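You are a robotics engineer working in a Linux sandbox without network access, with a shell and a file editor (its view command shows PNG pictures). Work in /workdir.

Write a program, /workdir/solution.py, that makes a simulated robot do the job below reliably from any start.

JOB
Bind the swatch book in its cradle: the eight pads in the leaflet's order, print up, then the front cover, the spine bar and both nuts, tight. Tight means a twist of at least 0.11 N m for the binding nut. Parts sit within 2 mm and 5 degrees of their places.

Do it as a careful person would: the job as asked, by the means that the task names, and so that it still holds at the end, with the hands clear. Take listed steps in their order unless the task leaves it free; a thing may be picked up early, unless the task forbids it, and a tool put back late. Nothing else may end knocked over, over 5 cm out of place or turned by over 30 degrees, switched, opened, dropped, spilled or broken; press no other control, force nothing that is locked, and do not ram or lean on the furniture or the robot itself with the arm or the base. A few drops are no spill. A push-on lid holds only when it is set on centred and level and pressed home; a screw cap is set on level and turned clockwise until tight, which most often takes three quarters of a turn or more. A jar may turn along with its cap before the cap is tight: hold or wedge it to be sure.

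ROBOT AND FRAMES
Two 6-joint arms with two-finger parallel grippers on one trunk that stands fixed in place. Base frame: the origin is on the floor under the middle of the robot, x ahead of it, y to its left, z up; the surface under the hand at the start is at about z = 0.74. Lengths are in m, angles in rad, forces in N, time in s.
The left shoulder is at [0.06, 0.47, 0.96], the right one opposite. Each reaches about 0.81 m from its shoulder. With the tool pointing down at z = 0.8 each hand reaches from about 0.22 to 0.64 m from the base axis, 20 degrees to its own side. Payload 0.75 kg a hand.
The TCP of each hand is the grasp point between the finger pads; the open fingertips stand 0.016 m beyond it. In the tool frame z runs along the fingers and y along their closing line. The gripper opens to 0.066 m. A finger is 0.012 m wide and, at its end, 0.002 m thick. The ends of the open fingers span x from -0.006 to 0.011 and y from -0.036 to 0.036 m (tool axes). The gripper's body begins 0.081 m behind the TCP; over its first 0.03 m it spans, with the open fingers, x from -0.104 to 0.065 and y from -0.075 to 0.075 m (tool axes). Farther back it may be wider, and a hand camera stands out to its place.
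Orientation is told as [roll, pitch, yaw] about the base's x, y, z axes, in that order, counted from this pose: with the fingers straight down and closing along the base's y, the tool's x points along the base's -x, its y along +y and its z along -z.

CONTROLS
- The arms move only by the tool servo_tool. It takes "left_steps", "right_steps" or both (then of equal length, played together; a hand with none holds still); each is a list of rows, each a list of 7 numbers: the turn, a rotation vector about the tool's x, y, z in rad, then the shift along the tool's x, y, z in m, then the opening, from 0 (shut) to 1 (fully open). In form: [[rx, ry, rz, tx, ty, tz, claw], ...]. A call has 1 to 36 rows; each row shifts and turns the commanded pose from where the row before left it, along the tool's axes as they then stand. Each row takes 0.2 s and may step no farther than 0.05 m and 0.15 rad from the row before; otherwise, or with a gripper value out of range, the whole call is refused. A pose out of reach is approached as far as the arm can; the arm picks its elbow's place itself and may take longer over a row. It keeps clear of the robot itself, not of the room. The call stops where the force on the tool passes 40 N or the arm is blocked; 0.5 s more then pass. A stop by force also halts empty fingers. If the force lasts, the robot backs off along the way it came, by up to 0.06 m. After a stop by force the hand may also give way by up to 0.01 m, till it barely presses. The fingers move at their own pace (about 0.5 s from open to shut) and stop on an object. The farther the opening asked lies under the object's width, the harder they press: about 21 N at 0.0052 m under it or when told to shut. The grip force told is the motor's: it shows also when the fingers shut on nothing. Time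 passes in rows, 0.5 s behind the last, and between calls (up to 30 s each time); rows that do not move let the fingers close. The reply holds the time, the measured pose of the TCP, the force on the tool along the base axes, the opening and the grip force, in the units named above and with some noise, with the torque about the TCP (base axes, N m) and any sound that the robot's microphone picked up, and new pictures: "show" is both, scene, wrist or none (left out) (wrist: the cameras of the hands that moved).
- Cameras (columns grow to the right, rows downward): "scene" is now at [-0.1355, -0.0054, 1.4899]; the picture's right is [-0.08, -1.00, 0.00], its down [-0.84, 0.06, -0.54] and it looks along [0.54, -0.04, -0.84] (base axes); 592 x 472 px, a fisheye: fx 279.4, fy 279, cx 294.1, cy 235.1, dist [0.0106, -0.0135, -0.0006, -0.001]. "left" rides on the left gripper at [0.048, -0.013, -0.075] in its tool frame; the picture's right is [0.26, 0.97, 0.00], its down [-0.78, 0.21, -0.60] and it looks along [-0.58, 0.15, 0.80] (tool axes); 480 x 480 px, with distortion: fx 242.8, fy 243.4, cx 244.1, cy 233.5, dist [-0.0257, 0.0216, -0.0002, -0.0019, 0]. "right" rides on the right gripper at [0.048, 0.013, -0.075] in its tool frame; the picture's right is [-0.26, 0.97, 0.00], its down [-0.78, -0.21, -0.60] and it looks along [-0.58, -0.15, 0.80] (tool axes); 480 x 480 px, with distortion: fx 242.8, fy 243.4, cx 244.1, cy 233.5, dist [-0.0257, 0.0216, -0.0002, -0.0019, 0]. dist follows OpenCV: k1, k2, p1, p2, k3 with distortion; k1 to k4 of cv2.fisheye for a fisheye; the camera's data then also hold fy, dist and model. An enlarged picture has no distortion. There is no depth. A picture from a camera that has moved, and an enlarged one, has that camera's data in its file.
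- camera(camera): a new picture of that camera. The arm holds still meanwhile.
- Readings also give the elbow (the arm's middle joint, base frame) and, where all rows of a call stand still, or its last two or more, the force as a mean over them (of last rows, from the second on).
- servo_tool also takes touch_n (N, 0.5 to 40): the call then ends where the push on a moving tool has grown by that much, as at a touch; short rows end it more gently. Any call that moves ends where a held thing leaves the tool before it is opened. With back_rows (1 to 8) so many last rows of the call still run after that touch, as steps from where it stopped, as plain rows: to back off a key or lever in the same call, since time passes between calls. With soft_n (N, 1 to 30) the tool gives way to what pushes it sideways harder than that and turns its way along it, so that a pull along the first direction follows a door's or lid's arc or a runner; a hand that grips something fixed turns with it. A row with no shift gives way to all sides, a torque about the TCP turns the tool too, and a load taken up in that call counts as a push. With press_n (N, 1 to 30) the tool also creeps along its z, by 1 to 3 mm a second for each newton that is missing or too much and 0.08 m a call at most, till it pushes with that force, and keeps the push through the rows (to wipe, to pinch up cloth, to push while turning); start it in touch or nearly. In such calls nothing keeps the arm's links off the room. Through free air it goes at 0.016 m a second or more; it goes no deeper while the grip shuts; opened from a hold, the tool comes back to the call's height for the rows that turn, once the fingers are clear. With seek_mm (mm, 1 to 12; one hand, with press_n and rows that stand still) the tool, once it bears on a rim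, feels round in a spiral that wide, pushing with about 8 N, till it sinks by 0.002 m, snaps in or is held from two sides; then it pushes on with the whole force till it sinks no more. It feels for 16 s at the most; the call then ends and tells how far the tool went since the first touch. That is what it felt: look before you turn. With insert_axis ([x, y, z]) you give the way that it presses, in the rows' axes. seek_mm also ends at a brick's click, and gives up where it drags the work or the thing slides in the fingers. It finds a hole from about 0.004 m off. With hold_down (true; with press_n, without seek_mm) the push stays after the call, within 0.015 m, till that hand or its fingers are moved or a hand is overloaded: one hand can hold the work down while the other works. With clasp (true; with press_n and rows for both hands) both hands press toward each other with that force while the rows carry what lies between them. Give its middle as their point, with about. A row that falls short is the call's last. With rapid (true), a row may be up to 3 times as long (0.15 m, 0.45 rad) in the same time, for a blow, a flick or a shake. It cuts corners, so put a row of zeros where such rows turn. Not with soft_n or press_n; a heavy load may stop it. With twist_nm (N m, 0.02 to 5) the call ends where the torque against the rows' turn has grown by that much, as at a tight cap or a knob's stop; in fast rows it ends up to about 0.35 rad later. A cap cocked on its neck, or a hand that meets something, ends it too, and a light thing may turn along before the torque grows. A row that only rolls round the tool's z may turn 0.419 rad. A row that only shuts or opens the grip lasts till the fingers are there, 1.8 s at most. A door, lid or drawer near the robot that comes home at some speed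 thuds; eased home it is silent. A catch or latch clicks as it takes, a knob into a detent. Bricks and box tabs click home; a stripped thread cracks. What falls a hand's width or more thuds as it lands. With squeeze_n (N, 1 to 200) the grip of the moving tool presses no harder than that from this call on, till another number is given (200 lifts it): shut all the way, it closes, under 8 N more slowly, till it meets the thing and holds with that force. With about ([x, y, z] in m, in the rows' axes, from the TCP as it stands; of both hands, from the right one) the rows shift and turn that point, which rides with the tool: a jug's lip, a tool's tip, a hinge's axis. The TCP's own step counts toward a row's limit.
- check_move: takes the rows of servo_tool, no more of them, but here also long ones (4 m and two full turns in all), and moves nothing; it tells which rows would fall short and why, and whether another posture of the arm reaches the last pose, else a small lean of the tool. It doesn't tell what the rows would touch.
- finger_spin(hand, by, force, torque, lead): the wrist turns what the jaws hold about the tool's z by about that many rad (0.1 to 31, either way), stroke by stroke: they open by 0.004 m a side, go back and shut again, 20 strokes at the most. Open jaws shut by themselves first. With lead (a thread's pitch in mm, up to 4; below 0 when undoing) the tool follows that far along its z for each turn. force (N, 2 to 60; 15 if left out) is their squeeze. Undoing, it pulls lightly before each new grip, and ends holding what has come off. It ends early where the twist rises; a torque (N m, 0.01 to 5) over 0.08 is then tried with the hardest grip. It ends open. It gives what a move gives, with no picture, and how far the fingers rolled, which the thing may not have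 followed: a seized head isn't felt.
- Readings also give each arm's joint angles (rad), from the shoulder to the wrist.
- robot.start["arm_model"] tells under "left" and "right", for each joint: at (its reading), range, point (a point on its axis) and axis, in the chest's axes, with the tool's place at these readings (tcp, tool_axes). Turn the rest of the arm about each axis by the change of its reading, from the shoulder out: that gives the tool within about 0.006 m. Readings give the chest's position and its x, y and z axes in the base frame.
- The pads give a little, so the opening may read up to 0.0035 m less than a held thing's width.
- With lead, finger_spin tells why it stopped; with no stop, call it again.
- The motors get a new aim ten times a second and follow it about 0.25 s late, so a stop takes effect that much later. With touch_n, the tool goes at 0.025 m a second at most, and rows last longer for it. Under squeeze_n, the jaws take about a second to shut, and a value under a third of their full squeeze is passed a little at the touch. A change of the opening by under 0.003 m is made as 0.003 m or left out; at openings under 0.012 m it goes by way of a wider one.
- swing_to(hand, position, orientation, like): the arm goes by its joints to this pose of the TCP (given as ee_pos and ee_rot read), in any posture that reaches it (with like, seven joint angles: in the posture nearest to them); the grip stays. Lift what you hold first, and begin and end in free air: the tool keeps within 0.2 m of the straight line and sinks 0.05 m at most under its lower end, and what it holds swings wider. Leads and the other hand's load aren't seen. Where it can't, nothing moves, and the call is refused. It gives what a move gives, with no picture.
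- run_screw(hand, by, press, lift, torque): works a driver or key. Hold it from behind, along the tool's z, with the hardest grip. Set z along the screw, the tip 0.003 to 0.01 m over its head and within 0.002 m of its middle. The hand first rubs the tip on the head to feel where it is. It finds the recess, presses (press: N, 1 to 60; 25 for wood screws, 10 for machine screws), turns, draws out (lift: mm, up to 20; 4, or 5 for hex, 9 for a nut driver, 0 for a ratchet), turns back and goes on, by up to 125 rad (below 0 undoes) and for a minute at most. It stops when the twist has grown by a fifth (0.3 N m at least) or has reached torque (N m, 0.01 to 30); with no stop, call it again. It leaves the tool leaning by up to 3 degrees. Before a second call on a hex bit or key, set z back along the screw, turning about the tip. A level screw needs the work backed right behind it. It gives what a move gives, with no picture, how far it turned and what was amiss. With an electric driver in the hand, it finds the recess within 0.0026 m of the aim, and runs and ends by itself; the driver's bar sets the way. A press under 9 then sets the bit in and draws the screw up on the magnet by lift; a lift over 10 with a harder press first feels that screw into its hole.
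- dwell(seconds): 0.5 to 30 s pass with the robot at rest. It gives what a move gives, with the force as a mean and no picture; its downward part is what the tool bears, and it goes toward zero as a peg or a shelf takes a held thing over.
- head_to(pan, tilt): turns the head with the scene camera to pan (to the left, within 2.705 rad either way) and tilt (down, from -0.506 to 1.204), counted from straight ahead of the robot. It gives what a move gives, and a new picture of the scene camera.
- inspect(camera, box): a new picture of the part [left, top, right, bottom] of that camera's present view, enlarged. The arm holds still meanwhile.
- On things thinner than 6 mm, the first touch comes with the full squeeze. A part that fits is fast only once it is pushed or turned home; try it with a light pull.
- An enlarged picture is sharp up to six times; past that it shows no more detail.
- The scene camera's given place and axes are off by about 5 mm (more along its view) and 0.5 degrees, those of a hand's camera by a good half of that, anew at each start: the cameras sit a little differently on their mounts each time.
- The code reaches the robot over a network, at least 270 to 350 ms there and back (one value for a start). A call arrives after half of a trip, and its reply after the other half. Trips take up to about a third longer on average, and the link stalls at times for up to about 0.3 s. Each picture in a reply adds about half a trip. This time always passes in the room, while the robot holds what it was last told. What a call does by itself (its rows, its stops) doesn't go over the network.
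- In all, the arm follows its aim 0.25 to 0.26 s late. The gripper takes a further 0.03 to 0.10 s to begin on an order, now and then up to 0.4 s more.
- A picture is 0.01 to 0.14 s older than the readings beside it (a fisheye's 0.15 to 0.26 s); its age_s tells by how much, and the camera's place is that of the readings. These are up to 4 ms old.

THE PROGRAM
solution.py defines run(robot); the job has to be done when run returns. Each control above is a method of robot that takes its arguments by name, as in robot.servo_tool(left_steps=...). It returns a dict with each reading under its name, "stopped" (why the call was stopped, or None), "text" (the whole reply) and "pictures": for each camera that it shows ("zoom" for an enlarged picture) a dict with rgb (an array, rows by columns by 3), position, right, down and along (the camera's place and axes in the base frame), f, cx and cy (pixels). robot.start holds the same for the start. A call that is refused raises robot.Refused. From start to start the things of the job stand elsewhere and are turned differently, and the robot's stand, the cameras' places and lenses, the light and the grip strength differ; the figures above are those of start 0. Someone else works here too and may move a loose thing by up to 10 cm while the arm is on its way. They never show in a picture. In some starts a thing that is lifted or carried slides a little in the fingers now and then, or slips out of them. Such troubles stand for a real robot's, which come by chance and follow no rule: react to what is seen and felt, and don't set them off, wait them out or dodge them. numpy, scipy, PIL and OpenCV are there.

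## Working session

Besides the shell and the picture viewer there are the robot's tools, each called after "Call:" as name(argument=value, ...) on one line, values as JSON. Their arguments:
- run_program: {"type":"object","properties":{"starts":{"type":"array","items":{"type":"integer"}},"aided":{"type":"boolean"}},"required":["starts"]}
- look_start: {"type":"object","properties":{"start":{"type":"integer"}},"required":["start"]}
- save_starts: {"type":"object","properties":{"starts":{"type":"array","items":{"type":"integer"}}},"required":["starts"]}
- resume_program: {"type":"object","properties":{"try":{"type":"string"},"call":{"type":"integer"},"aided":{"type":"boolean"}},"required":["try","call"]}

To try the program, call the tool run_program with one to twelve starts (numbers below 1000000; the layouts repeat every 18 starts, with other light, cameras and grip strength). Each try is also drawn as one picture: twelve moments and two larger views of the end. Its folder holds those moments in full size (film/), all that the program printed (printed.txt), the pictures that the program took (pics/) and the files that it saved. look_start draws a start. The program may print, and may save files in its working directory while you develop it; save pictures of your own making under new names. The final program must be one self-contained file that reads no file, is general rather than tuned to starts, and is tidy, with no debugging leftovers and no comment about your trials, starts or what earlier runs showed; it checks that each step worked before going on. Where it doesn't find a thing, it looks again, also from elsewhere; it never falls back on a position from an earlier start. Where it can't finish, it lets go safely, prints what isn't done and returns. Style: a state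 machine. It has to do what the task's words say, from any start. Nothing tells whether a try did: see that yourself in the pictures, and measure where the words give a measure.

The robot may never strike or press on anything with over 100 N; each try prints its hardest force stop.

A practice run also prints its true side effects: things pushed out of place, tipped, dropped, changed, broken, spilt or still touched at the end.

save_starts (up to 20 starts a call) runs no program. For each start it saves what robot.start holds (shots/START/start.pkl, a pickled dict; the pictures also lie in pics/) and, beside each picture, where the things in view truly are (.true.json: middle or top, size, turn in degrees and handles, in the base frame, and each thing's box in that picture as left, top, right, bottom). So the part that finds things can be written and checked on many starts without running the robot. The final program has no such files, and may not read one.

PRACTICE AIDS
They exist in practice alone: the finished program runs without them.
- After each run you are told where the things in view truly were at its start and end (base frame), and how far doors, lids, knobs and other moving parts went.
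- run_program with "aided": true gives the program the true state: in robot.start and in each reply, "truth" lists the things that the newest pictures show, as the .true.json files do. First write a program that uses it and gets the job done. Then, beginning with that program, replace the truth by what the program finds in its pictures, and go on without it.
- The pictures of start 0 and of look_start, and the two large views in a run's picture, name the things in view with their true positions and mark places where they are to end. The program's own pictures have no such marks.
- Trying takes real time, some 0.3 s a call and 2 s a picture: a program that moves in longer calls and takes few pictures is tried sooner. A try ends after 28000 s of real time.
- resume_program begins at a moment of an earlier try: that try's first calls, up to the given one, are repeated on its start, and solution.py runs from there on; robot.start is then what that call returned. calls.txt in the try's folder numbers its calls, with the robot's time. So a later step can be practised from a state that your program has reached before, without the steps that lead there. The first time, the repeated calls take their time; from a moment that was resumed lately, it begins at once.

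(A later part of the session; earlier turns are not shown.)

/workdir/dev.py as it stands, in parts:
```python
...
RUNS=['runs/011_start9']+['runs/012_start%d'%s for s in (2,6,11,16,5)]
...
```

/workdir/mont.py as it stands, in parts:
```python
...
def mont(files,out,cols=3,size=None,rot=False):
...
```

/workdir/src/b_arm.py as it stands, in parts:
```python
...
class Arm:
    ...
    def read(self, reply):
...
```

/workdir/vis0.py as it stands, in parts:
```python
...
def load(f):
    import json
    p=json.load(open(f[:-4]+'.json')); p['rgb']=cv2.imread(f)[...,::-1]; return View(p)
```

View /workdir/tmp/a.png

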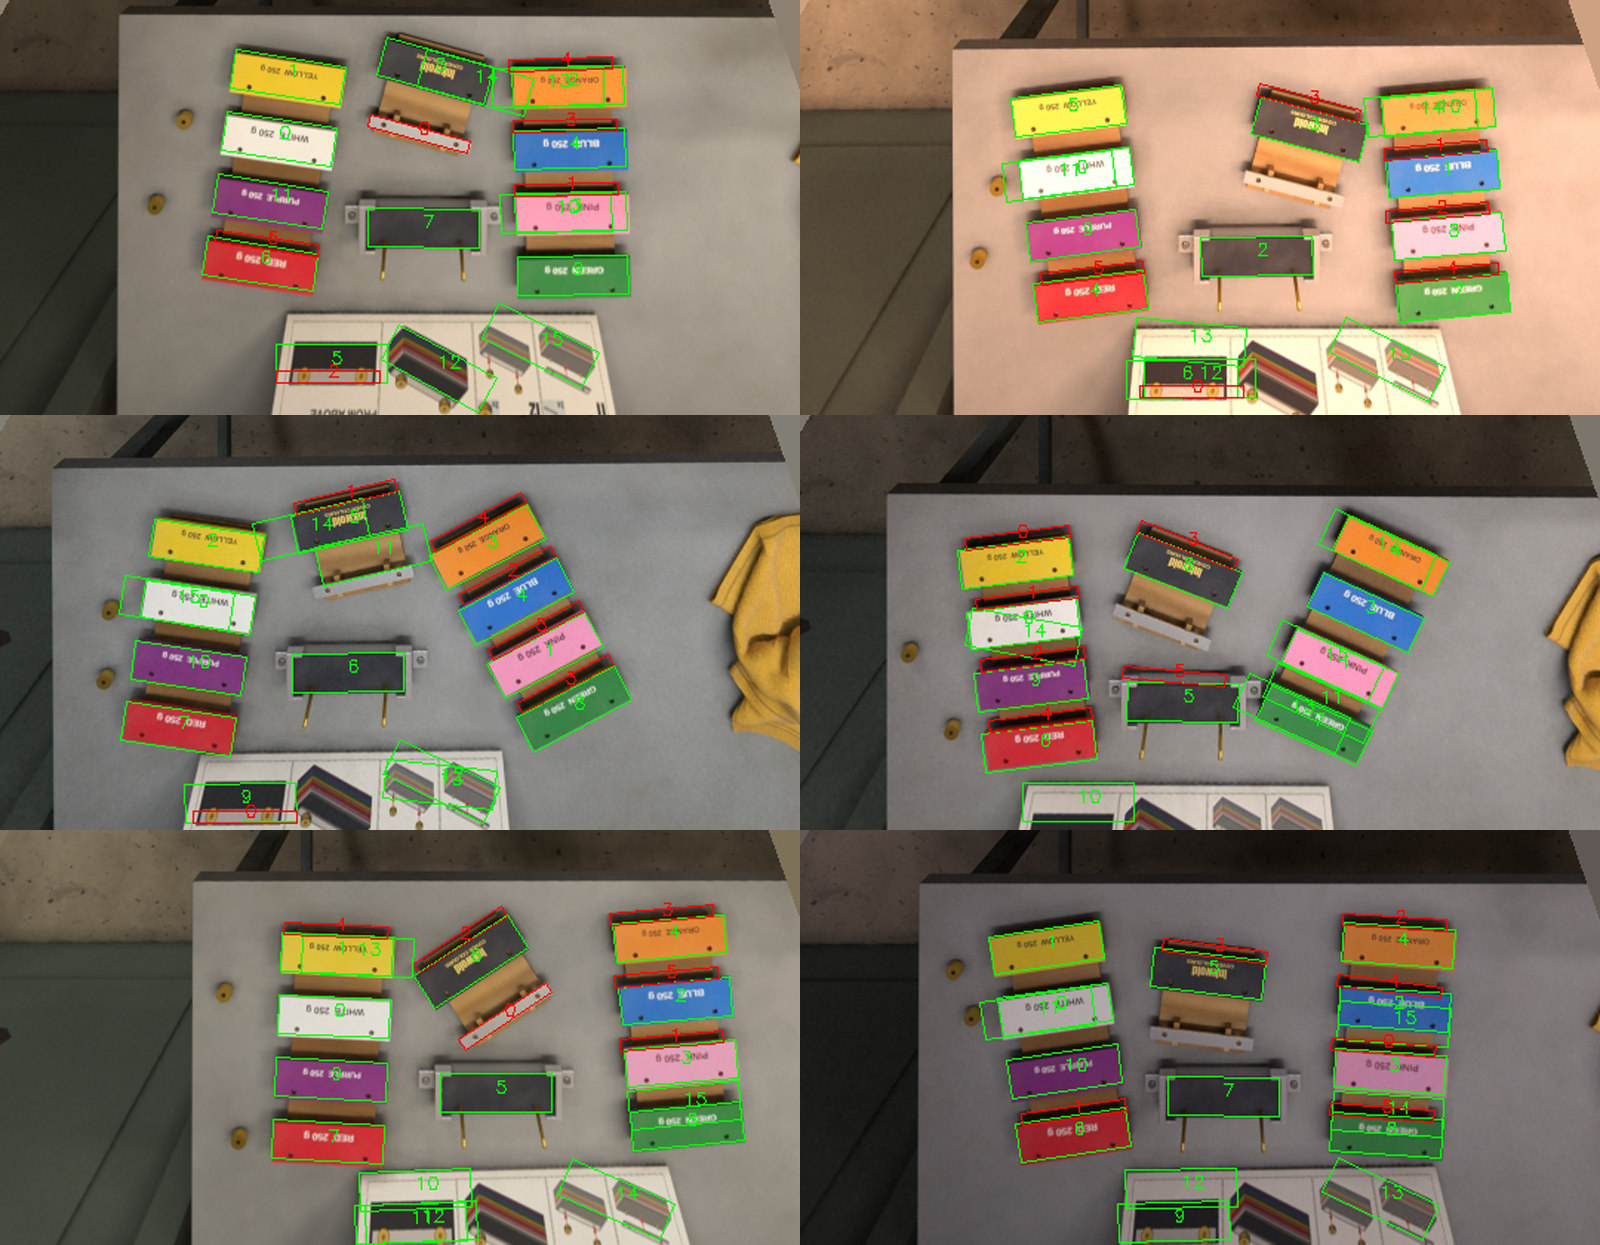

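```bash
cd /workdir; ls; wc -l src/*; cat src/a_geom.py src/b_arm.py
```

```text
an10.py
an2.py
an3.py
an4.py
an5.py
an6.py
an7.py
an8.py
an9.py
dev.py
e1.py
e2.py
e3.py
e4.py
e5.py
e6.py
kin0.py
lib0.py
mont.py
pics
runs
shots
solution.py
src
start0
t1.py
tmp
vis0.py
  149 src/a_geom.py
  175 src/b_arm.py
   59 src/c_view.py
  179 src/d_fit.py
   64 src/e_find.py
  626 total
"""Binds the swatch book: eight pads, the front cover, the spine bar and two nuts."""
import cv2
import numpy as np

# ---------------------------------------------------------------- geometry

EX, EY, EZ = np.eye(3)
TOOL_DOWN = np.diag([-1.0, 1.0, -1.0])


def unit(v):
    return v / (np.linalg.norm(v, axis=-1, keepdims=True) + 1e-12)


def rot(w):
    return cv2.Rodrigues(np.asarray(w, float))[0]


def rotvec(R):
    v = 0.5 * np.array([R[2, 1] - R[1, 2], R[0, 2] - R[2, 0], R[1, 0] - R[0, 1]])
    s, c = np.linalg.norm(v), 0.5 * (np.trace(R) - 1)
    if c < -0.99:
        return cv2.Rodrigues(np.ascontiguousarray(R))[0].ravel()
    return v * (np.arctan2(s, c) / s if s > 1e-9 else 1.0)


def frame(R=None, p=(0, 0, 0)):
    M = np.eye(4)
    if R is not None:
        M[:3, :3] = R
    M[:3, 3] = p
    return M


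def shift(*p):
    return frame(None, p if len(p) == 3 else p[0])


def inverse(M):
    return frame(M[:3, :3].T, -M[:3, :3].T @ M[:3, 3])


def apply(M, X):
    return np.asarray(X, float) @ M[:3, :3].T + M[:3, 3]


def small(x):
    """The motion of a shift x[:3] and a turn x[3:]."""
    return frame(rot(x[3:]), x[:3])


def gap(A, B):
    """The motion that leads from A to B, in the axes of A."""
    D = inverse(A) @ B
    return np.r_[D[:3, 3], rotvec(D[:3, :3])]


def flat(x, y, z, yaw):
    return frame(rot(yaw * EZ), (x, y, z))


def yaw_of(M):
    return np.arctan2(M[1, 0], M[0, 0])


def levelled(M):
    return flat(*M[:3, 3], yaw_of(M))


def tilt_of(M):
    return np.arccos(np.clip(M[2, 2], -1, 1))


def wrap(a):
    return (a + np.pi) % (2 * np.pi) - np.pi


def angles_of(R):
    A = R @ TOOL_DOWN
    return [float(np.arctan2(A[2, 1], A[2, 2])), float(-np.arcsin(A[2, 0])), float(np.arctan2(A[1, 0], A[0, 0]))]


def from_angles(a):
    return rot(a[2] * EZ) @ rot(a[1] * EY) @ rot(a[0] * EX) @ TOOL_DOWN


def leaning(azimuth, lean, side=0.0):
    """Tool axes with the fingers leaning toward an azimuth, the camera on top, the closing line tipped by side."""
    ahead = np.array([np.cos(azimuth), np.sin(azimuth), 0.0])
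    z = np.sin(lean) * ahead - np.cos(lean) * EZ
    x = np.cos(lean) * ahead + np.sin(lean) * EZ
    return rot(side * ahead) @ np.column_stack([x, np.cross(z, x), z])


class Chain:
    """Kinematics of one arm. Joint angles are signed so that both arms follow the same formulas."""

    MOVING = [0, 1, 3, 4, 5, 6]

    def __init__(self, start, hand):
        model = start["arm_model"][hand]
        point = np.array(model["point"]) + np.round(start["chest position"], 3)
        mirror = np.sign(model["axis"][0][2])
        self.sign = np.array([mirror, 1, 1, mirror, 1, mirror])
        self.range = np.sort(np.array(model["range"])[self.MOVING] * self.sign[:, None], axis=1)
        self.shoulder = point[1]
        upper = point[3] - point[1]
        self.upper = np.linalg.norm(upper)
        self.crook = np.arctan2(upper @ np.cross(model["axis"][1], EZ), upper[2]) - model["at"][1]
        self.fore = np.linalg.norm(point[5] - point[3])
        self.hand = np.linalg.norm(np.array(model["tcp"]) - model["point"][5])

    def joints(self, readings):
        return np.array(readings)[self.MOVING] * self.sign

    def readings(self, q):
        return [float(a) for a in np.insert(q * self.sign, 2, 0.0)]

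    def links(self, q):
        """The tool's pose, and a point and the direction of each joint's axis."""
        turn = rot(q[0] * EZ)
        elbow = self.shoulder + self.upper * turn @ [np.sin(q[1] + self.crook), 0, np.cos(q[1] + self.crook)]
        fore = turn @ rot((q[1] + q[2]) * EY)
        wrist = elbow + self.fore * fore[:, 2]
        rolled = fore @ rot(q[3] * EZ)
        R = rolled @ rot(q[4] * EY) @ rot(q[5] * EZ)
        points = np.array([self.shoulder, self.shoulder, elbow, wrist, wrist, wrist])
        axes = np.array([EZ, turn[:, 1], turn[:, 1], fore[:, 2], rolled[:, 1], R[:, 2]])
        return frame(R, wrist + self.hand * R[:, 2]), points, axes

    def pose(self, q):
        return self.links(q)[0]

    def jacobian(self, q):
        M, points, axes = self.links(q)
        return np.vstack([np.cross(axes, M[:3, 3] - points).T, axes.T])

    def solve(self, M):
        """Joint angles for a pose, elbow up; None if the wrist is out of reach."""
        w = M[:3, 3] - self.hand * M[:3, 2] - self.shoulder
        c = (w @ w - self.upper ** 2 - self.fore ** 2) / (2 * self.upper * self.fore)
        if abs(c) >= 1:
            return None
        bend = np.arccos(c)
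        lift = np.arctan2(np.hypot(w[0], w[1]), w[2]) - np.arctan2(self.fore * np.sin(bend), self.upper + self.fore * c)
        waist = np.arctan2(w[1], w[0])
        W = (rot(waist * EZ) @ rot((lift + bend) * EY)).T @ M[:3, :3]
        return np.array([waist, lift - self.crook, bend + self.crook, np.arctan2(W[1, 2], W[0, 2]),
                         np.arccos(np.clip(W[2, 2], -1, 1)), np.arctan2(W[2, 1], -W[2, 0])])


# ---------------------------------------------------------------- arms

class Trouble(Exception):
    """A step did not work out."""


class Arm:
    """One arm: its readings, the play of its joints, and the map from readings to where the tool truly is."""

    JOINT_NOISE = np.array([1.0, 3.5, 4.0, 2.0, 3.0, 3.0]) * 1e-3

    def __init__(self, robot, hand):
        self.robot, self.hand = robot, hand
        self.chain = Chain(robot.start, hand)
        self.inward = -np.sign(self.chain.shoulder[1])
        self.claw = 1.0
        self.sag = np.array([0, 0.02, 0.008, 0, 0, 0.0])
        self.play = np.array([1.5, 11, 6, 2, 2, 2]) * 1e-3
        self.doubt = np.array([np.diag([(2 * n) ** 2, (0.3 * p) ** 2]) for n, p in zip(self.JOINT_NOISE, self.play)])
        self.errors = np.zeros(len(ERROR_SPREAD))
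        self.sightings = []
        self.read(robot.start)
        self.aim = self.q.copy()
        self.mount = inverse(self.chain.pose(self.q)) @ View(robot.start["pictures"][hand]).pose

    def read(self, reply):
        h = self.hand
        q = self.chain.joints(reply[h + "_joint angles"])
        M = self.chain.pose(q)
        miss = np.r_[np.array(reply[h + "_ee_pos"]) - M[:3, 3], rotvec(from_angles(reply[h + "_ee_rot"]) @ M[:3, :3].T)]
        weight = np.repeat([1 / 0.08, 1 / 1.2], 3)
        J = self.chain.jacobian(q) * weight[:, None]
        self.q = q + np.linalg.solve(J.T @ J + np.eye(6) / 0.55 ** 2, J.T @ (miss * weight))
        self.width = reply[h + "_width"]
        self.grip = reply[h + "_finger_force"]

    # -- where the tool truly is

    def place(self, q, errors=None):
        """The tool's pose on the table for joint readings q."""
        e = self.errors if errors is None else errors
        M, points, axes = self.chain.links(q)
        centres = np.array([(points[1] + points[2]) / 2, (points[2] + points[3]) / 2, apply(M, [-0.01, 0, -0.11])])
        masses = [[0, 0, 0], [0.8, 1.0, 0.9], [0, 1.0, 0.9], [0, 0, 0.9], [0, 0, 0.9], [0, 0, 0.9]]
        load = np.array([np.cross(m @ (centres - p), -9.81 * EZ) @ a for m, p, a in zip(masses, points, axes)])
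        base = shift(self.chain.shoulder)
        return base @ small(e[12:18]) @ inverse(base) @ self.chain.pose(q + e[:6] + e[6:12] * load)

    @property
    def tool(self):
        return self.place(self.q)

    def joints_for(self, M):
        q = self.chain.solve(M)
        wish = M
        for _ in range(6):
            if q is None:
                break
            miss = inverse(self.place(q)) @ M
            if np.abs(miss - np.eye(4)).max() < 2e-5:
                break
            wish = wish @ miss
            q = self.chain.solve(wish)
        return q

    def margin(self, q):
        """How far the joints stay from their limits and the elbow from straight, in rad."""
        if q is None:
            return -1.0
        low, high = self.chain.range.T
        return min((q - low).min(), (high - q).min() + 0.02, 0.25 * (q[2] - self.chain.crook - 0.2), 0.3 * (q[4] - 0.12))

    # -- moving

    def rows(self, aims, step):
        rows, last = [], self.aim
        for aim in aims:
            A = self.chain.pose(last)
            whole = gap(A, self.chain.pose(aim))
            count = int(1 + max(np.linalg.norm(whole[:3]) / step, np.linalg.norm(whole[3:]) / (3 * step), np.abs(aim - last).max() / (4 * step)))
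            for k in range(1, count + 1):
                B = self.chain.pose(last + (aim - last) * k / count)
                move = gap(A, B)
                rows.append([*map(float, move[3:]), *map(float, move[:3]), float(self.claw)])
                A = B
            last = aim
        return rows

    def play_rows(self, rows, **options):
        for k in range(0, len(rows), 36):
            reply = self.robot.servo_tool(**{self.hand + "_steps": rows[k:k + 36]}, **options)
            self.read(reply)
            if reply["stopped"]:
                return reply["stopped"]
        return None

    def send(self, aims, step=0.03, **options):
        low, high = self.chain.range.T
        aims = [np.clip(a, np.maximum(low, [-9, -9, self.chain.crook + 0.08, -9, -9, -9]), high - 0.002) for a in aims]
        stopped = self.play_rows(self.rows(aims, step), **options)
        self.aim = aims[-1]
        return stopped

    def learn(self, way):
        """Refines each joint's sag and play from where it came to rest after moving one way."""
        for j in np.flatnonzero(way):
            H = np.array([1.0, -way[j]])
            P = self.doubt[j] + np.diag([(0.7 * self.JOINT_NOISE[j]) ** 2, 0])
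            gain = P @ H / (H @ P @ H + (0.7 * self.JOINT_NOISE[j]) ** 2)
            change = gain * (self.q[j] - self.aim[j] - H @ [self.sag[j], self.play[j]])
            self.sag[j] += change[0]
            self.play[j] = np.clip(self.play[j] + change[1], 0, 0.02)
            self.doubt[j] = P - np.outer(gain, H @ P)

    def follow(self, path, step=0.03, **options):
        """Goes through joint positions in one move."""
        aims, last = [], self.q
        for q in path:
            way = np.where(np.abs(q - last) > 0.003, np.sign(q - last), 0)
            aims += [last - self.sag + way * self.play, q - self.sag + way * self.play][len(aims) > 0:]
            last = q
        stopped = self.send(aims, step, **options)
        if not stopped:
            self.learn(way)
        return stopped

    def nudge(self, goal, part, slack):
        """One correction of a point that rides with the tool; joints that would stick or overshoot are left alone."""
        now = self.tool @ part
        miss = np.r_[goal[:3, 3] - now[:3, 3], rotvec(goal[:3, :3] @ now[:3, :3].T)] / slack
        J = np.zeros((6, 6))
        for j in range(6):
            moved = self.place(self.q + 1e-4 * np.eye(6)[j]) @ part
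            J[:, j] = np.r_[moved[:3, 3] - now[:3, 3], rotvec(moved[:3, :3] @ now[:3, :3].T)] / slack / 1e-4
        best = None
        for still in ([], [1], [2], [1, 2]):
            free = np.ones(6)
            free[still] = 0
            A = J * free
            move = np.linalg.solve(A.T @ A + np.eye(6) / 0.08 ** 2, A.T @ miss)
            cost = np.sum((miss - A @ move) ** 2) + np.sum((A * self.JOINT_NOISE * 0.5) ** 2)
            if best is None or cost < best[0]:
                best = cost, move
        move = best[1]
        way = np.clip(move / 0.0015, -1, 1)
        stopped = self.send([self.q + move - self.sag + way * self.play], 0.012)
        if not stopped:
            self.learn(np.trunc(way))
        return stopped

    def off_by(self, goal, part, slack):
        now = self.tool @ part
        return np.r_[goal[:3, 3] - now[:3, 3], rotvec(goal[:3, :3] @ now[:3, :3].T)] / slack

    def settle(self, goal, part, slack, tries=12):
        for _ in range(tries):
            if np.abs(self.off_by(goal, part, slack)).max() <= 1:
                return True
            self.nudge(goal, part, slack)
        return np.abs(self.off_by(goal, part, slack)).max() <= 1

    def fingers(self, claw, rows=4, **options):
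        self.claw = claw
        return self.play_rows([[0, 0, 0, 0, 0, 0, float(claw)]] * rows, **options)

    def swing(self, M):
        q = self.chain.solve(M)
        self.read(self.robot.swing_to(hand=self.hand, position=M[:3, 3].tolist(), orientation=angles_of(M[:3, :3]),
                                      like=self.chain.readings(q)))
        self.aim = q


ERROR_SPREAD = np.r_[np.full(6, 0.03), np.full(6, 0.004), np.full(3, 0.008), np.full(3, 0.01), np.full(3, 0.003), np.full(3, 0.006)]
```

```bash
cd /workdir; cat src/c_view.py src/d_fit.py src/e_find.py dev.py t1.py e6.py
```

```text
# ---------------------------------------------------------------- pictures

class View:
    """A picture with its camera."""

    def __init__(self, picture):
        self.rgb = np.ascontiguousarray(picture["rgb"])
        self.image = cv2.GaussianBlur(self.rgb.astype(np.float32), (0, 0), 0.7)
        u, _, v = np.linalg.svd(np.column_stack([picture["right"], picture["down"], picture["along"]]))
        self.pose = frame(u @ v, picture["position"])
        self.focal = np.array([picture["f"], picture.get("fy", picture["f"])])
        self.centre = np.array([picture["cx"], picture["cy"]])
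        self.dist, self.fisheye = picture.get("dist"), picture.get("model") == "fisheye"
        self.hidden = None

    def pixels(self, X):
        """Where points given in the camera's axes appear."""
        x = X[..., :2] / np.maximum(X[..., 2:], 1e-4)
        if self.dist is not None:
            r2, k = (x ** 2).sum(-1, keepdims=True), self.dist
            if self.fisheye:
                r = np.sqrt(r2) + 1e-12
                t = np.arctan(r)
                x = x * t * np.polyval([k[3], k[2], k[1], k[0], 1], t * t) / r
            else:
                a, b = x[..., :1], x[..., 1:]
                x = x * (1 + r2 * (k[0] + r2 * k[1])) + np.concatenate(
                    [2 * k[2] * a * b + k[3] * (r2 + 2 * a * a), k[2] * (r2 + 2 * b * b) + 2 * k[3] * a * b], -1)
        return x * self.focal + self.centre

    def project(self, X):
        return self.pixels(apply(inverse(self.pose), X))

    def rays(self, uv):
        """Directions on the table's axes in which pixels look."""
        uv = np.asarray(uv, float)
        X = np.concatenate([(uv - self.centre) / self.focal, np.ones_like(uv[..., :1])], -1)
        for _ in range(0 if self.dist is None else 8):
            X[..., :2] += (uv - self.pixels(X)) / self.focal
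        return unit(X) @ self.pose[:3, :3].T

    def ground(self, uv, z):
        d = self.rays(uv)
        return self.pose[:3, 3] + d * (z - self.pose[2, 3]) / d[..., 2:]

    def colours(self, uv):
        grid = uv.reshape(-1, uv.shape[-2] if uv.ndim > 1 else 1, 2).astype(np.float32)
        out = cv2.remap(self.image, grid[..., 0], grid[..., 1], cv2.INTER_LINEAR, borderMode=cv2.BORDER_REPLICATE)
        return out.reshape(*uv.shape[:-1], 3)

    def shows(self, uv, border=3):
        size = np.array(self.rgb.shape[1::-1])
        seen = ((uv > border) & (uv < size - 1 - border)).all(-1)
        if self.hidden is not None:
            i = np.clip(uv, 0, size - 1).astype(int)
            seen &= self.hidden[i[..., 1], i[..., 0]] == 0
        return seen


# ---------------------------------------------------------------- shapes, and fitting their edges to pictures
# A part's origin is the middle of its top face; x runs along it, y toward its holes, z up.

POST_X, POST_Y, POST_RADIUS, POST_HEIGHT = 0.05, 0.017, 0.0025, 0.054
RIM, LOWER, HOLE, POST = range(4)


def ring(centre, radius, count, inward=False):
    a = np.arange(count) * 2 * np.pi / count
    out = np.column_stack([np.cos(a), np.sin(a), 0 * a])
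    return centre + radius * out, np.cross(EZ, out), -out if inward else out


def line(a, b, out, step):
    count = max(2, int(np.linalg.norm(np.subtract(b, a)) / step) + 1)
    return np.linspace(a, b, count), np.tile(unit(np.subtract(b, a)), (count, 1)), np.tile(out, (count, 1))


def joined(pieces):
    """Points, directions along the edge, directions away from the face, and kinds."""
    return [np.concatenate([p[0][k] for p in pieces]) for k in range(3)] + [
        np.concatenate([np.full(len(p[0][0]), p[1]) for p in pieces])]


def post_edges(foot, eye, low, high):
    across = unit(np.cross(EZ, eye - foot))
    return [(line(foot + s * POST_RADIUS * across + low * EZ, foot + s * POST_RADIUS * across + high * EZ, s * across, 0.002), POST)
            for s in (1, -1)]


class Plate:
    def __init__(self, length, width, thickness, hole_y, hole_radius=0.0035, dull=True):
        self.length, self.width, self.thickness = length, width, thickness
        self.hole_y, self.hole_radius, self.dull = hole_y, hole_radius, dull
        self.holes = np.array([[-POST_X, hole_y, 0], [POST_X, hole_y, 0]])
        x, y = np.meshgrid(np.linspace(-0.46, 0.46, 12) * length, np.array([-0.4, -0.15, 0.15, 0.4]) * width)
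        self.face = np.column_stack([x.ravel(), y.ravel(), 0 * x.ravel()])

    def sides(self):
        a, b = self.length / 2, self.width / 2
        for s in (1, -1):
            yield line([0.002 - a, s * b, 0], [a - 0.002, s * b, 0], s * EY, 0.004)
            yield line([s * a, 0.002 - b, 0], [s * a, b - 0.002, 0], s * EX, 0.0025)

    def edges(self, eye):
        pieces = [(ring(h, self.hole_radius, 14, True), HOLE) for h in self.holes]
        for P, T, out in self.sides():
            pieces.append(((P, T, out), RIM))
            if unit(eye - P.mean(0)) @ out[0] > 0.08:
                pieces.append(((P - self.thickness * EZ, T, out - 2 * EZ), LOWER))
        return joined(pieces)


class Back(Plate):
    """The back cover with its two posts. The cradle's brackets hide its corners."""

    def edges(self, eye):
        pieces = [(line([-0.058, s * self.width / 2, 0], [0.058, s * self.width / 2, 0], s * EY, 0.004), RIM) for s in (1, -1)]
        for s in (1, -1):
            if unit(eye - s * self.length / 2 * EX) @ (s * EX) < 0:
                pieces.append((line([s * self.length / 2, -0.02, 0], [s * self.length / 2, 0.02, 0], s * EX, 0.003), RIM))
        for foot in self.holes:
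            if np.linalg.norm((eye - foot)[:2]) > 0.25 * eye[2]:
                pieces += post_edges(foot, eye, 0.003, POST_HEIGHT - 0.003)
        return joined(pieces)


class Nut:
    radius, bore, thickness, dull = 0.01, 0.0027, 0.012, False
    face = ring(np.zeros(3), 0.0065, 16)[0]

    def edges(self, eye):
        P, T, out = ring(np.zeros(3), self.radius, 36)
        front = np.einsum("ij,ij->i", unit(eye - P), out) > 0.12
        return joined([((P, T, out), RIM), (ring(np.zeros(3), self.bore, 16, True), HOLE),
                       ((P[front] - self.thickness * EZ, T[front], out[front] - 2 * EZ), LOWER)])


PAD, COVER = Plate(0.15, 0.052, 0.005, POST_Y), Plate(0.15, 0.052, 0.003, POST_Y)
BAR, BACK, NUT = Plate(0.14, 0.016, 0.003, 0.0, dull=False), Back(0.15, 0.052, 0.003, POST_Y), Nut()


def face_colour(view, shape, M):
    """The colour of a part's top face; M leads from the part's axes to the camera's."""
    uv = view.pixels(apply(M, shape.face))
    seen = view.shows(uv)
    return np.median(view.colours(uv)[seen], axis=0) if seen.sum() >= 4 else None


class EdgeSearch:
    """The colour steps that lie near a shape's expected edges in one picture."""

    def __init__(self, view, shape, place, x, reach):
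        M = place(x)
        P, T, out, kind = shape.edges(inverse(M)[:3, 3])
        X = apply(M, P)
        uv = view.pixels(X)
        seen = view.shows(uv) & (X[:, 2] > 0.02)
        P, T, out, uv, self.kind = P[seen], T[seen], out[seen], uv[seen], kind[seen]
        self.share, self.uv, self.empty = seen.mean(), uv, seen.sum() < 8
        if self.empty:
            return
        along = unit(view.pixels(apply(M, P + 1e-4 * T)) - uv)
        normal = along[:, ::-1] * [1, -1]
        normal *= np.where(np.sum(normal * (view.pixels(apply(M, P + 1e-4 * out)) - uv), 1) < 0, -1, 1)[:, None]
        self.normal = normal
        self.slope = np.stack([np.sum(normal * (view.pixels(apply(place(x + 1e-5 * e), P)) - uv), 1) / 1e-5
                               for e in np.eye(len(x))], 1)
        k = np.arange(-reach - 3, reach + 1.01, 0.5)
        track = uv[:, None] + k[:, None] * normal[:, None]
        aside = along[:, None] * np.where(self.kind == HOLE, 0.4, 1.5)[:, None, None]
        colours = (view.colours(track) + view.colours(track + aside) + view.colours(track - aside)) / 3
        step = np.linalg.norm(colours[:, 2:] - colours[:, :-2], axis=-1)
        a, b, c = step[:, 4:-2], step[:, 5:-1], step[:, 6:]
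        self.offset = k[6:-2] + 0.25 * np.clip((a - c) / np.minimum(a - 2 * b + c, -1e-6), -1, 1)
        level = 1.5 + 0.02 * np.linalg.norm(colours[:, 6:-2], axis=-1)
        self.strength = (b >= a) * (b > c) * b ** 2 / (b ** 2 + level ** 2) * view.shows(track[:, 6:-2], 2)
        self.strength *= np.minimum(1, 0.25 + 2 * b / (step.max(1, keepdims=True) + 1e-6))
        face = face_colour(view, shape, M)
        if shape.dull and face is not None:
            inner = colours[:, 1:-7] + 12
            tint = np.linalg.norm(unit(inner) - unit(face + 12), axis=-1) / 0.1
            shade = np.log(np.linalg.norm(inner, axis=-1) / np.linalg.norm(face + 12)) / 0.35
            like = 0.1 + 0.9 * np.exp(-0.5 * (tint ** 2 + shade ** 2))
            self.strength *= np.where(np.isin(self.kind, (RIM, HOLE))[:, None], like, 0.6)

    def pull(self, dx, blur):
        """For each edge point, how far off the likeliest step lies, and how much it counts."""
        off = self.offset - (self.slope @ dx)[:, None]
        w = self.strength * np.exp(-0.5 * (off / blur) ** 2)
        total = w.sum(1)
        return (w * off).sum(1) / (total + 1e-9), total / (total + 0.2)


class Fit:
    """Finds the numbers x that lay shapes' edges on the edges in pictures.

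    Each sight is (view, shape, place); place(x) leads from the shape's axes to the camera's.
    spread tells how far from zero x is expected, reach how many pixels away the edges may be."""

    PIXEL_NOISE = 1.0

    def __init__(self, sights, spread, reach):
        prior = np.diag(1 / np.square(spread))
        self.x, self.information = np.zeros(len(spread)), prior
        for far in [r for r in (reach, reach / 2) if r > 4] + [4, 3]:
            searches = [EdgeSearch(*sight, self.x, far) for sight in sights]
            usable = [s for s in searches if not s.empty]
            dx = np.zeros_like(self.x)
            for blur in np.geomspace(0.5 * far if far > 3 else 0.8, max(0.55, 0.12 * far), 8):
                H, g = prior.copy(), -prior @ (self.x + dx)
                for s in usable:
                    off, weight = s.pull(dx, blur)
                    weighted = s.slope.T * weight / max(self.PIXEL_NOISE, blur) ** 2
                    H += weighted @ s.slope
                    g += weighted @ off
                dx += np.linalg.solve(H, g)
            self.x, self.information = self.x + dx, H
        self.searches, self.rest = searches, dx

    def support(self, index=0, kinds=(RIM, HOLE)):
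        """The share of a sight's edge points of these kinds that have a clear step within a pixel."""
        s = self.searches[index]
        chosen = np.isin(s.kind, kinds)
        if s.empty or chosen.sum() < 4:
            return 0.0
        near = np.abs(s.offset - (s.slope @ self.rest)[:, None]) < 1.0
        return float(((s.strength * near).max(1) > 0.3)[chosen].mean())


FREE, ON_TABLE = np.ones(6), np.array([1, 1, 1e-3, 1e-3, 1e-3, 1])


def fit_part(views, shape, M, spread, reach):
    """Refines a part's pose M in pictures whose cameras are known; spread is along and about the part's axes."""
    fit = Fit([(v, shape, lambda x, eye=inverse(v.pose): eye @ M @ small(x)) for v in views], spread, reach)
    return M @ small(fit.x), fit


# ---------------------------------------------------------------- finding the parts from the head

TABLE_Z, RAIL_Z, BACK_Z = 0.74, 0.758, 0.765


class Plan:
    """The table as from straight above, put together from several views; rows run along x, columns along y."""

    def __init__(self, views, z, low, high, cell):
        self.low, self.cell, self.z = np.array(low), cell, z
        x, y = np.meshgrid(np.arange(low[0], high[0], cell), np.arange(low[1], high[1], cell), indexing="ij")
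        points = np.stack([x, y, np.full_like(x, z)], -1)
        total, weight = np.zeros(x.shape + (3,), np.float32), np.zeros(x.shape, np.float32)
        for view in views:
            uv = view.project(points)
            w = np.clip(np.minimum(uv, np.array(view.rgb.shape[1::-1]) - 1 - uv).min(-1) - 2, 0, None).astype(np.float32)
            total += view.colours(uv) * w[..., None]
            weight += w
        self.known = weight > 0
        self.image = total / np.maximum(weight, 1e-6)[..., None]
        self.image[~self.known] = np.median(self.image[self.known], axis=0)

    def point(self, row, column):
        return self.low + self.cell * np.array([row, column])

    def plates(self, shapes, count):
        """For each shape, the poses at which the picture has the most of its outline."""
        image = np.sqrt(self.image + 8)
        height, width = image.shape[:2]
        side = int(np.hypot(height, width))
        found = [[] for _ in shapes]
        for yaw in np.radians(np.arange(-180, 0, 3.0)):
            c, s = np.cos(yaw), np.sin(yaw)
            A = np.array([[s, c, 0], [c, -s, 0]])
            A[:, 2] = np.array([width, height]) / 2 - A[:, :2] @ [side / 2, side / 2]
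            turned = cv2.warpAffine(image, A, (side, side), flags=cv2.INTER_LINEAR | cv2.WARP_INVERSE_MAP, borderMode=cv2.BORDER_REPLICATE)
            inside = cv2.warpAffine(self.known.astype(np.uint8), A, (side, side), flags=cv2.WARP_INVERSE_MAP)
            along, across = cv2.Sobel(turned, -1, 1, 0, scale=0.125), cv2.Sobel(turned, -1, 0, 1, scale=0.125)
            for shape, best in zip(shapes, found):
                a, b = round(shape.length / 2 / self.cell), round(shape.width / 2 / self.cell)
                long = self.edge_strength(across, (a // 2, 1))
                short = self.edge_strength(along, (1, 3 * b // 2))
                score = sum(np.roll(long, (i * b, j * a // 4), (0, 1)) for i in (1, -1) for j in (3, 1, -1, -3)) / 12
                score = inside * (score + (np.roll(short, a, 1) + np.roll(short, -a, 1)) / 6)
                for v, u in zip(*np.nonzero((score > 0.45) & (score == cv2.dilate(score, np.ones((15, 15)))))):
                    column, row = A @ [u, v, 1]
                    best.append((score[v, u], *self.point(row, column), yaw))
        return [self.distinct(best, count) for best in found]

    @staticmethod
    def edge_strength(gradient, window):
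        g = cv2.blur(gradient, window)
        g = cv2.dilate(cv2.transform(g * g, np.ones((1, 3))), np.ones((3, 1) if window[1] == 1 else (1, 3)))
        return g / (g + 0.35 ** 2)

    @staticmethod
    def distinct(found, count):
        kept = []
        for _, x, y, yaw in sorted(found, reverse=True):
            if len(kept) < count and all(np.hypot(x - k[0], y - k[1]) > 0.012 for k in kept):
                kept.append((x, y, yaw))
        return kept
import glob,pickle,time,sys,json
exec(''.join(open(f).read() for f in sorted(glob.glob('/workdir/src/*.py'))))
from mont import mont
np.set_printoptions(precision=2,suppress=True,linewidth=200)
RUNS=['runs/011_start9']+['runs/012_start%d'%s for s in (2,6,11,16,5)]
def draw(view,items,scale=1):
    im=cv2.resize(view.rgb[...,::-1].copy(),None,fx=scale,fy=scale,interpolation=cv2.INTER_CUBIC)
    for shape,M in items:
        P,_,_,k=shape.edges(inverse(M)[:3,3]); X=apply(M,P)
        for p,kk,z in zip(view.pixels(X),k,X[:,2]):
            if z>0.02 and np.abs(p).max()<2000: cv2.circle(im,tuple(int(v) for v in np.round(((p+.5)*scale-.5)*8)),6,[(0,255,0),(255,128,0),(0,0,255),(255,0,255)][kk],-1,cv2.LINE_AA,3)
    return im
exec(open('dev.py').read())
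ims=[]
for r in RUNS:
    d=pickle.load(open(r+'/data.pkl','rb')); views=[View(p) for p in d['tiles']]
    t=time.time(); plan=Plan(views,0.762,(0.22,-0.58),(0.78,0.5),0.002); c=plan.plates([PAD,BAR],16); print(r,time.time()-t)
    im=plan.image[...,::-1].astype(np.uint8).copy()
    for sh,cs in zip((PAD,BAR),c):
        for i,(x,y,yaw) in enumerate(cs):
            M,fit=fit_part(views,sh,flat(x,y,0.763 if sh is PAD else .761,yaw),ON_TABLE*[.004,.004,1,1,1,.04],7)
            sup=[(round(fit.support(k,(RIM,)),2),round(fit.support(k,(HOLE,)),2)) for k in range(3) if fit.searches[k].share>.6]
            if r==RUNS[1]: print(i,M[:2,3]*1e3,round(np.degrees(yaw_of(M))),sup)
            P=apply(M,[[s*sh.length/2,u*sh.width/2,0] for s,u in((1,1),(1,-1),(-1,-1),(-1,1))]); q=((P[:,:2]-plan.low)/plan.cell)[:,::-1].astype(np.int32)
            if sh is PAD or i<6: cv2.polylines(im,[q],True,(0,255,0) if sh is PAD else (0,0,255)); cv2.putText(im,str(i),tuple(map(int,q.mean(0))),0,.4,(0,255,0) if sh is PAD else (0,0,255))
    ims.append(im)
mont(ims,'tmp/a.png',2,800)


def run(robot):
    import pickle
    np.set_printoptions(precision=2,suppress=True,linewidth=200)
    arms={h:Arm(robot,h) for h in ('left','right')}; out={'hand':[],'tiles':[]}
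    park={h:frame(leaning(a.inward*np.pi/2*0.6,0.5),[0.36,-a.inward*0.45,0.98]) for h,a in arms.items()}
    for h,a in arms.items(): a.swing(park[h])
    r=robot.head_to(pan=-0.1,tilt=0.8); sc=View(r['pictures']['scene']); out['scene']=r['pictures']['scene']
    tr={}
    for t in r['truth']['things'] if isinstance(r['truth'],dict) else r['truth']:
        tr.setdefault(t['name'],[]).append(t)
    t0=robot.start['truth']
    for t in t0['things'] if isinstance(t0,dict) else t0: tr.setdefault(t['name'],[t])
    if 'back cover' not in tr: tr['back cover']=[{'centre':np.array(tr['leaflet'][0]['centre'])-[.229,.026,.082]}]
    out['truth']=tr
    def zoom(X,h):
        u,v=sc.project(np.array(X,float)); p=robot.inspect(camera='scene',box=[int(u-h),int(v-h),int(u+h),int(v+h)])['pictures']['zoom']; return p
    for y in (0.24,-0.07,-0.38): out['tiles'].append(zoom([0.47,y,0.76],70))
    c=np.array(tr['back cover'][0]['centre'])
    out['cradle']=zoom(c,40); out['leaflet']=zoom(c+[0.22,0,0.08],52)
    rng=np.random.default_rng(0)
    slack=np.array([.0005,.0005,.001,.015,.015,.005])
    for h,a in arms.items():
        own=[t[0] for n,t in tr.items() if 'swatch pad' in n and (t[0]['centre'][1]-c[1])*a.inward<0]
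        goals=[]
        for t in own:
            az=np.radians(t['yaw'])+(np.pi if a.inward>0 else 0)
            goals.append((np.array(t['centre'])+[0,-a.inward*0.03,0.05],az,0.65))
        goals+=[(np.array([*tr['front cover'][0]['centre'][:2],0.88])+[0.04,-a.inward*0.04,0],a.inward*np.pi/2,0.65),(c+[0,-a.inward*0.05,0.08],a.inward*np.pi/2,0.7)]
        for i in range(5): goals.append((np.array([c[0]-0.1,c[1]-a.inward*0.15,0.9])+rng.uniform(-1,1,3)*[.07,.07,.03],a.inward*np.pi/2+rng.uniform(-.9,.9),rng.uniform(.3,.85)))
        for p,az,ln in goals:
            for side in (0,.1,.2,.3):
                M=frame(leaning(az,ln,-a.inward*side),p); q=a.joints_for(M)
                if a.margin(q)>0.01: break
            else: print('no reach',h,p); continue
            up=a.joints_for(frame(a.tool[:3,:3],[*a.tool[:2,3],max(0.90,a.tool[2,3])])); up2=a.joints_for(frame(M[:3,:3],[*p[:2],max(0.90,p[2]+0.02)]))
            st=a.follow([x for x in (up,up2,q) if x is not None])
            errs=[a.off_by(M,np.eye(4),slack)]
            for i in range(1):
                a.nudge(M,np.eye(4),slack); errs.append(a.off_by(M,np.eye(4),slack))
            out['hand'].append((h,a.q.copy(),robot.camera(camera=h)['pictures'][h]))
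        a.swing(frame(a.tool[:3,:3],[*a.tool[:2,3],0.95]))
        a.swing(frame(leaning(a.inward*np.pi/2,0.65),[c[0]-0.08,c[1]-a.inward*0.36,0.85]))
        for cl in (1,.7,.4,.15,1):
            a.fingers(cl); out.setdefault('fing',[]).append((h,a.width,robot.camera(camera=h)['pictures'][h]))
        a.swing(park[h])
    out['start']=robot.start
    pickle.dump(out,open('data.pkl','wb'))
```

```bash
cd /workdir; cat mont.py; cat > t2.py <<'E'
exec(open('dev.py').read())
d=pickle.load(open(RUNS[2]+'/data.pkl','rb'))
ims=[p['rgb'][...,::-1] for p in d['tiles']]+[d['cradle']['rgb'][...,::-1],d['leaflet']['rgb'][...,::-1],d['scene']['rgb'][...,::-1]]
print([i.shape for i in ims])
mont(ims,'tmp/a.png',3,600)
mont([p['rgb'][...,::-1] for h,q,p in d['hand']][:12],'tmp/b.png',4,420)
print({k:v[0] for k,v in d['truth'].items()}['spine bar'], d['truth'].keys())
E
python t2.py
```

```text
import sys,cv2,numpy as np,os
def mont(files,out,cols=3,size=None,rot=False):
    ims=[]
    for f in files:
        im=cv2.imread(f) if isinstance(f,str) else f.copy()
        if rot: im=im[::-1,::-1].copy()
        if size: 
            s=size/max(im.shape[:2]); im=cv2.resize(im,None,fx=s,fy=s,interpolation=cv2.INTER_AREA if s<1 else cv2.INTER_CUBIC)
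        if isinstance(f,str): cv2.putText(im,os.path.basename(f)[:-4],(3,14),0,0.5,(0,255,255),1)
        ims.append(im)
    H=max(i.shape[0] for i in ims); W=max(i.shape[1] for i in ims)
    rows=(len(ims)+cols-1)//cols
    M=np.zeros((rows*H,cols*W,3),np.uint8)
    for k,im in enumerate(ims):
        r,c=divmod(k,cols); M[r*H:r*H+im.shape[0],c*W:c*W+im.shape[1]]=im
    cv2.imwrite(out,M)
if __name__=='__main__':
    out,cols,size=sys.argv[1],int(sys.argv[2]),int(sys.argv[3])
    mont(sys.argv[4:],out,cols,size or None)
[(592, 592, 3), (592, 592, 3), (592, 592, 3), (592, 592, 3), (592, 592, 3), (472, 592, 3)]
{'name': 'spine bar', 'centre': [0.446, -0.091, 0.759], 'size': [0.14, 0.016, 0.003], 'yaw': -78.0, 'tilt': 0, 'foot_top_z': [0.758, 0.761]} dict_keys(['purple swatch pad', 'blue swatch pad', 'green swatch pad', 'yellow swatch pad', 'orange swatch pad', 'red swatch pad', 'pink swatch pad', 'white swatch pad', 'front cover', 'spine bar', 'binding nut', 'pad rest', 'yellow t-shirt', 'cover rest', 'back cover'])
```

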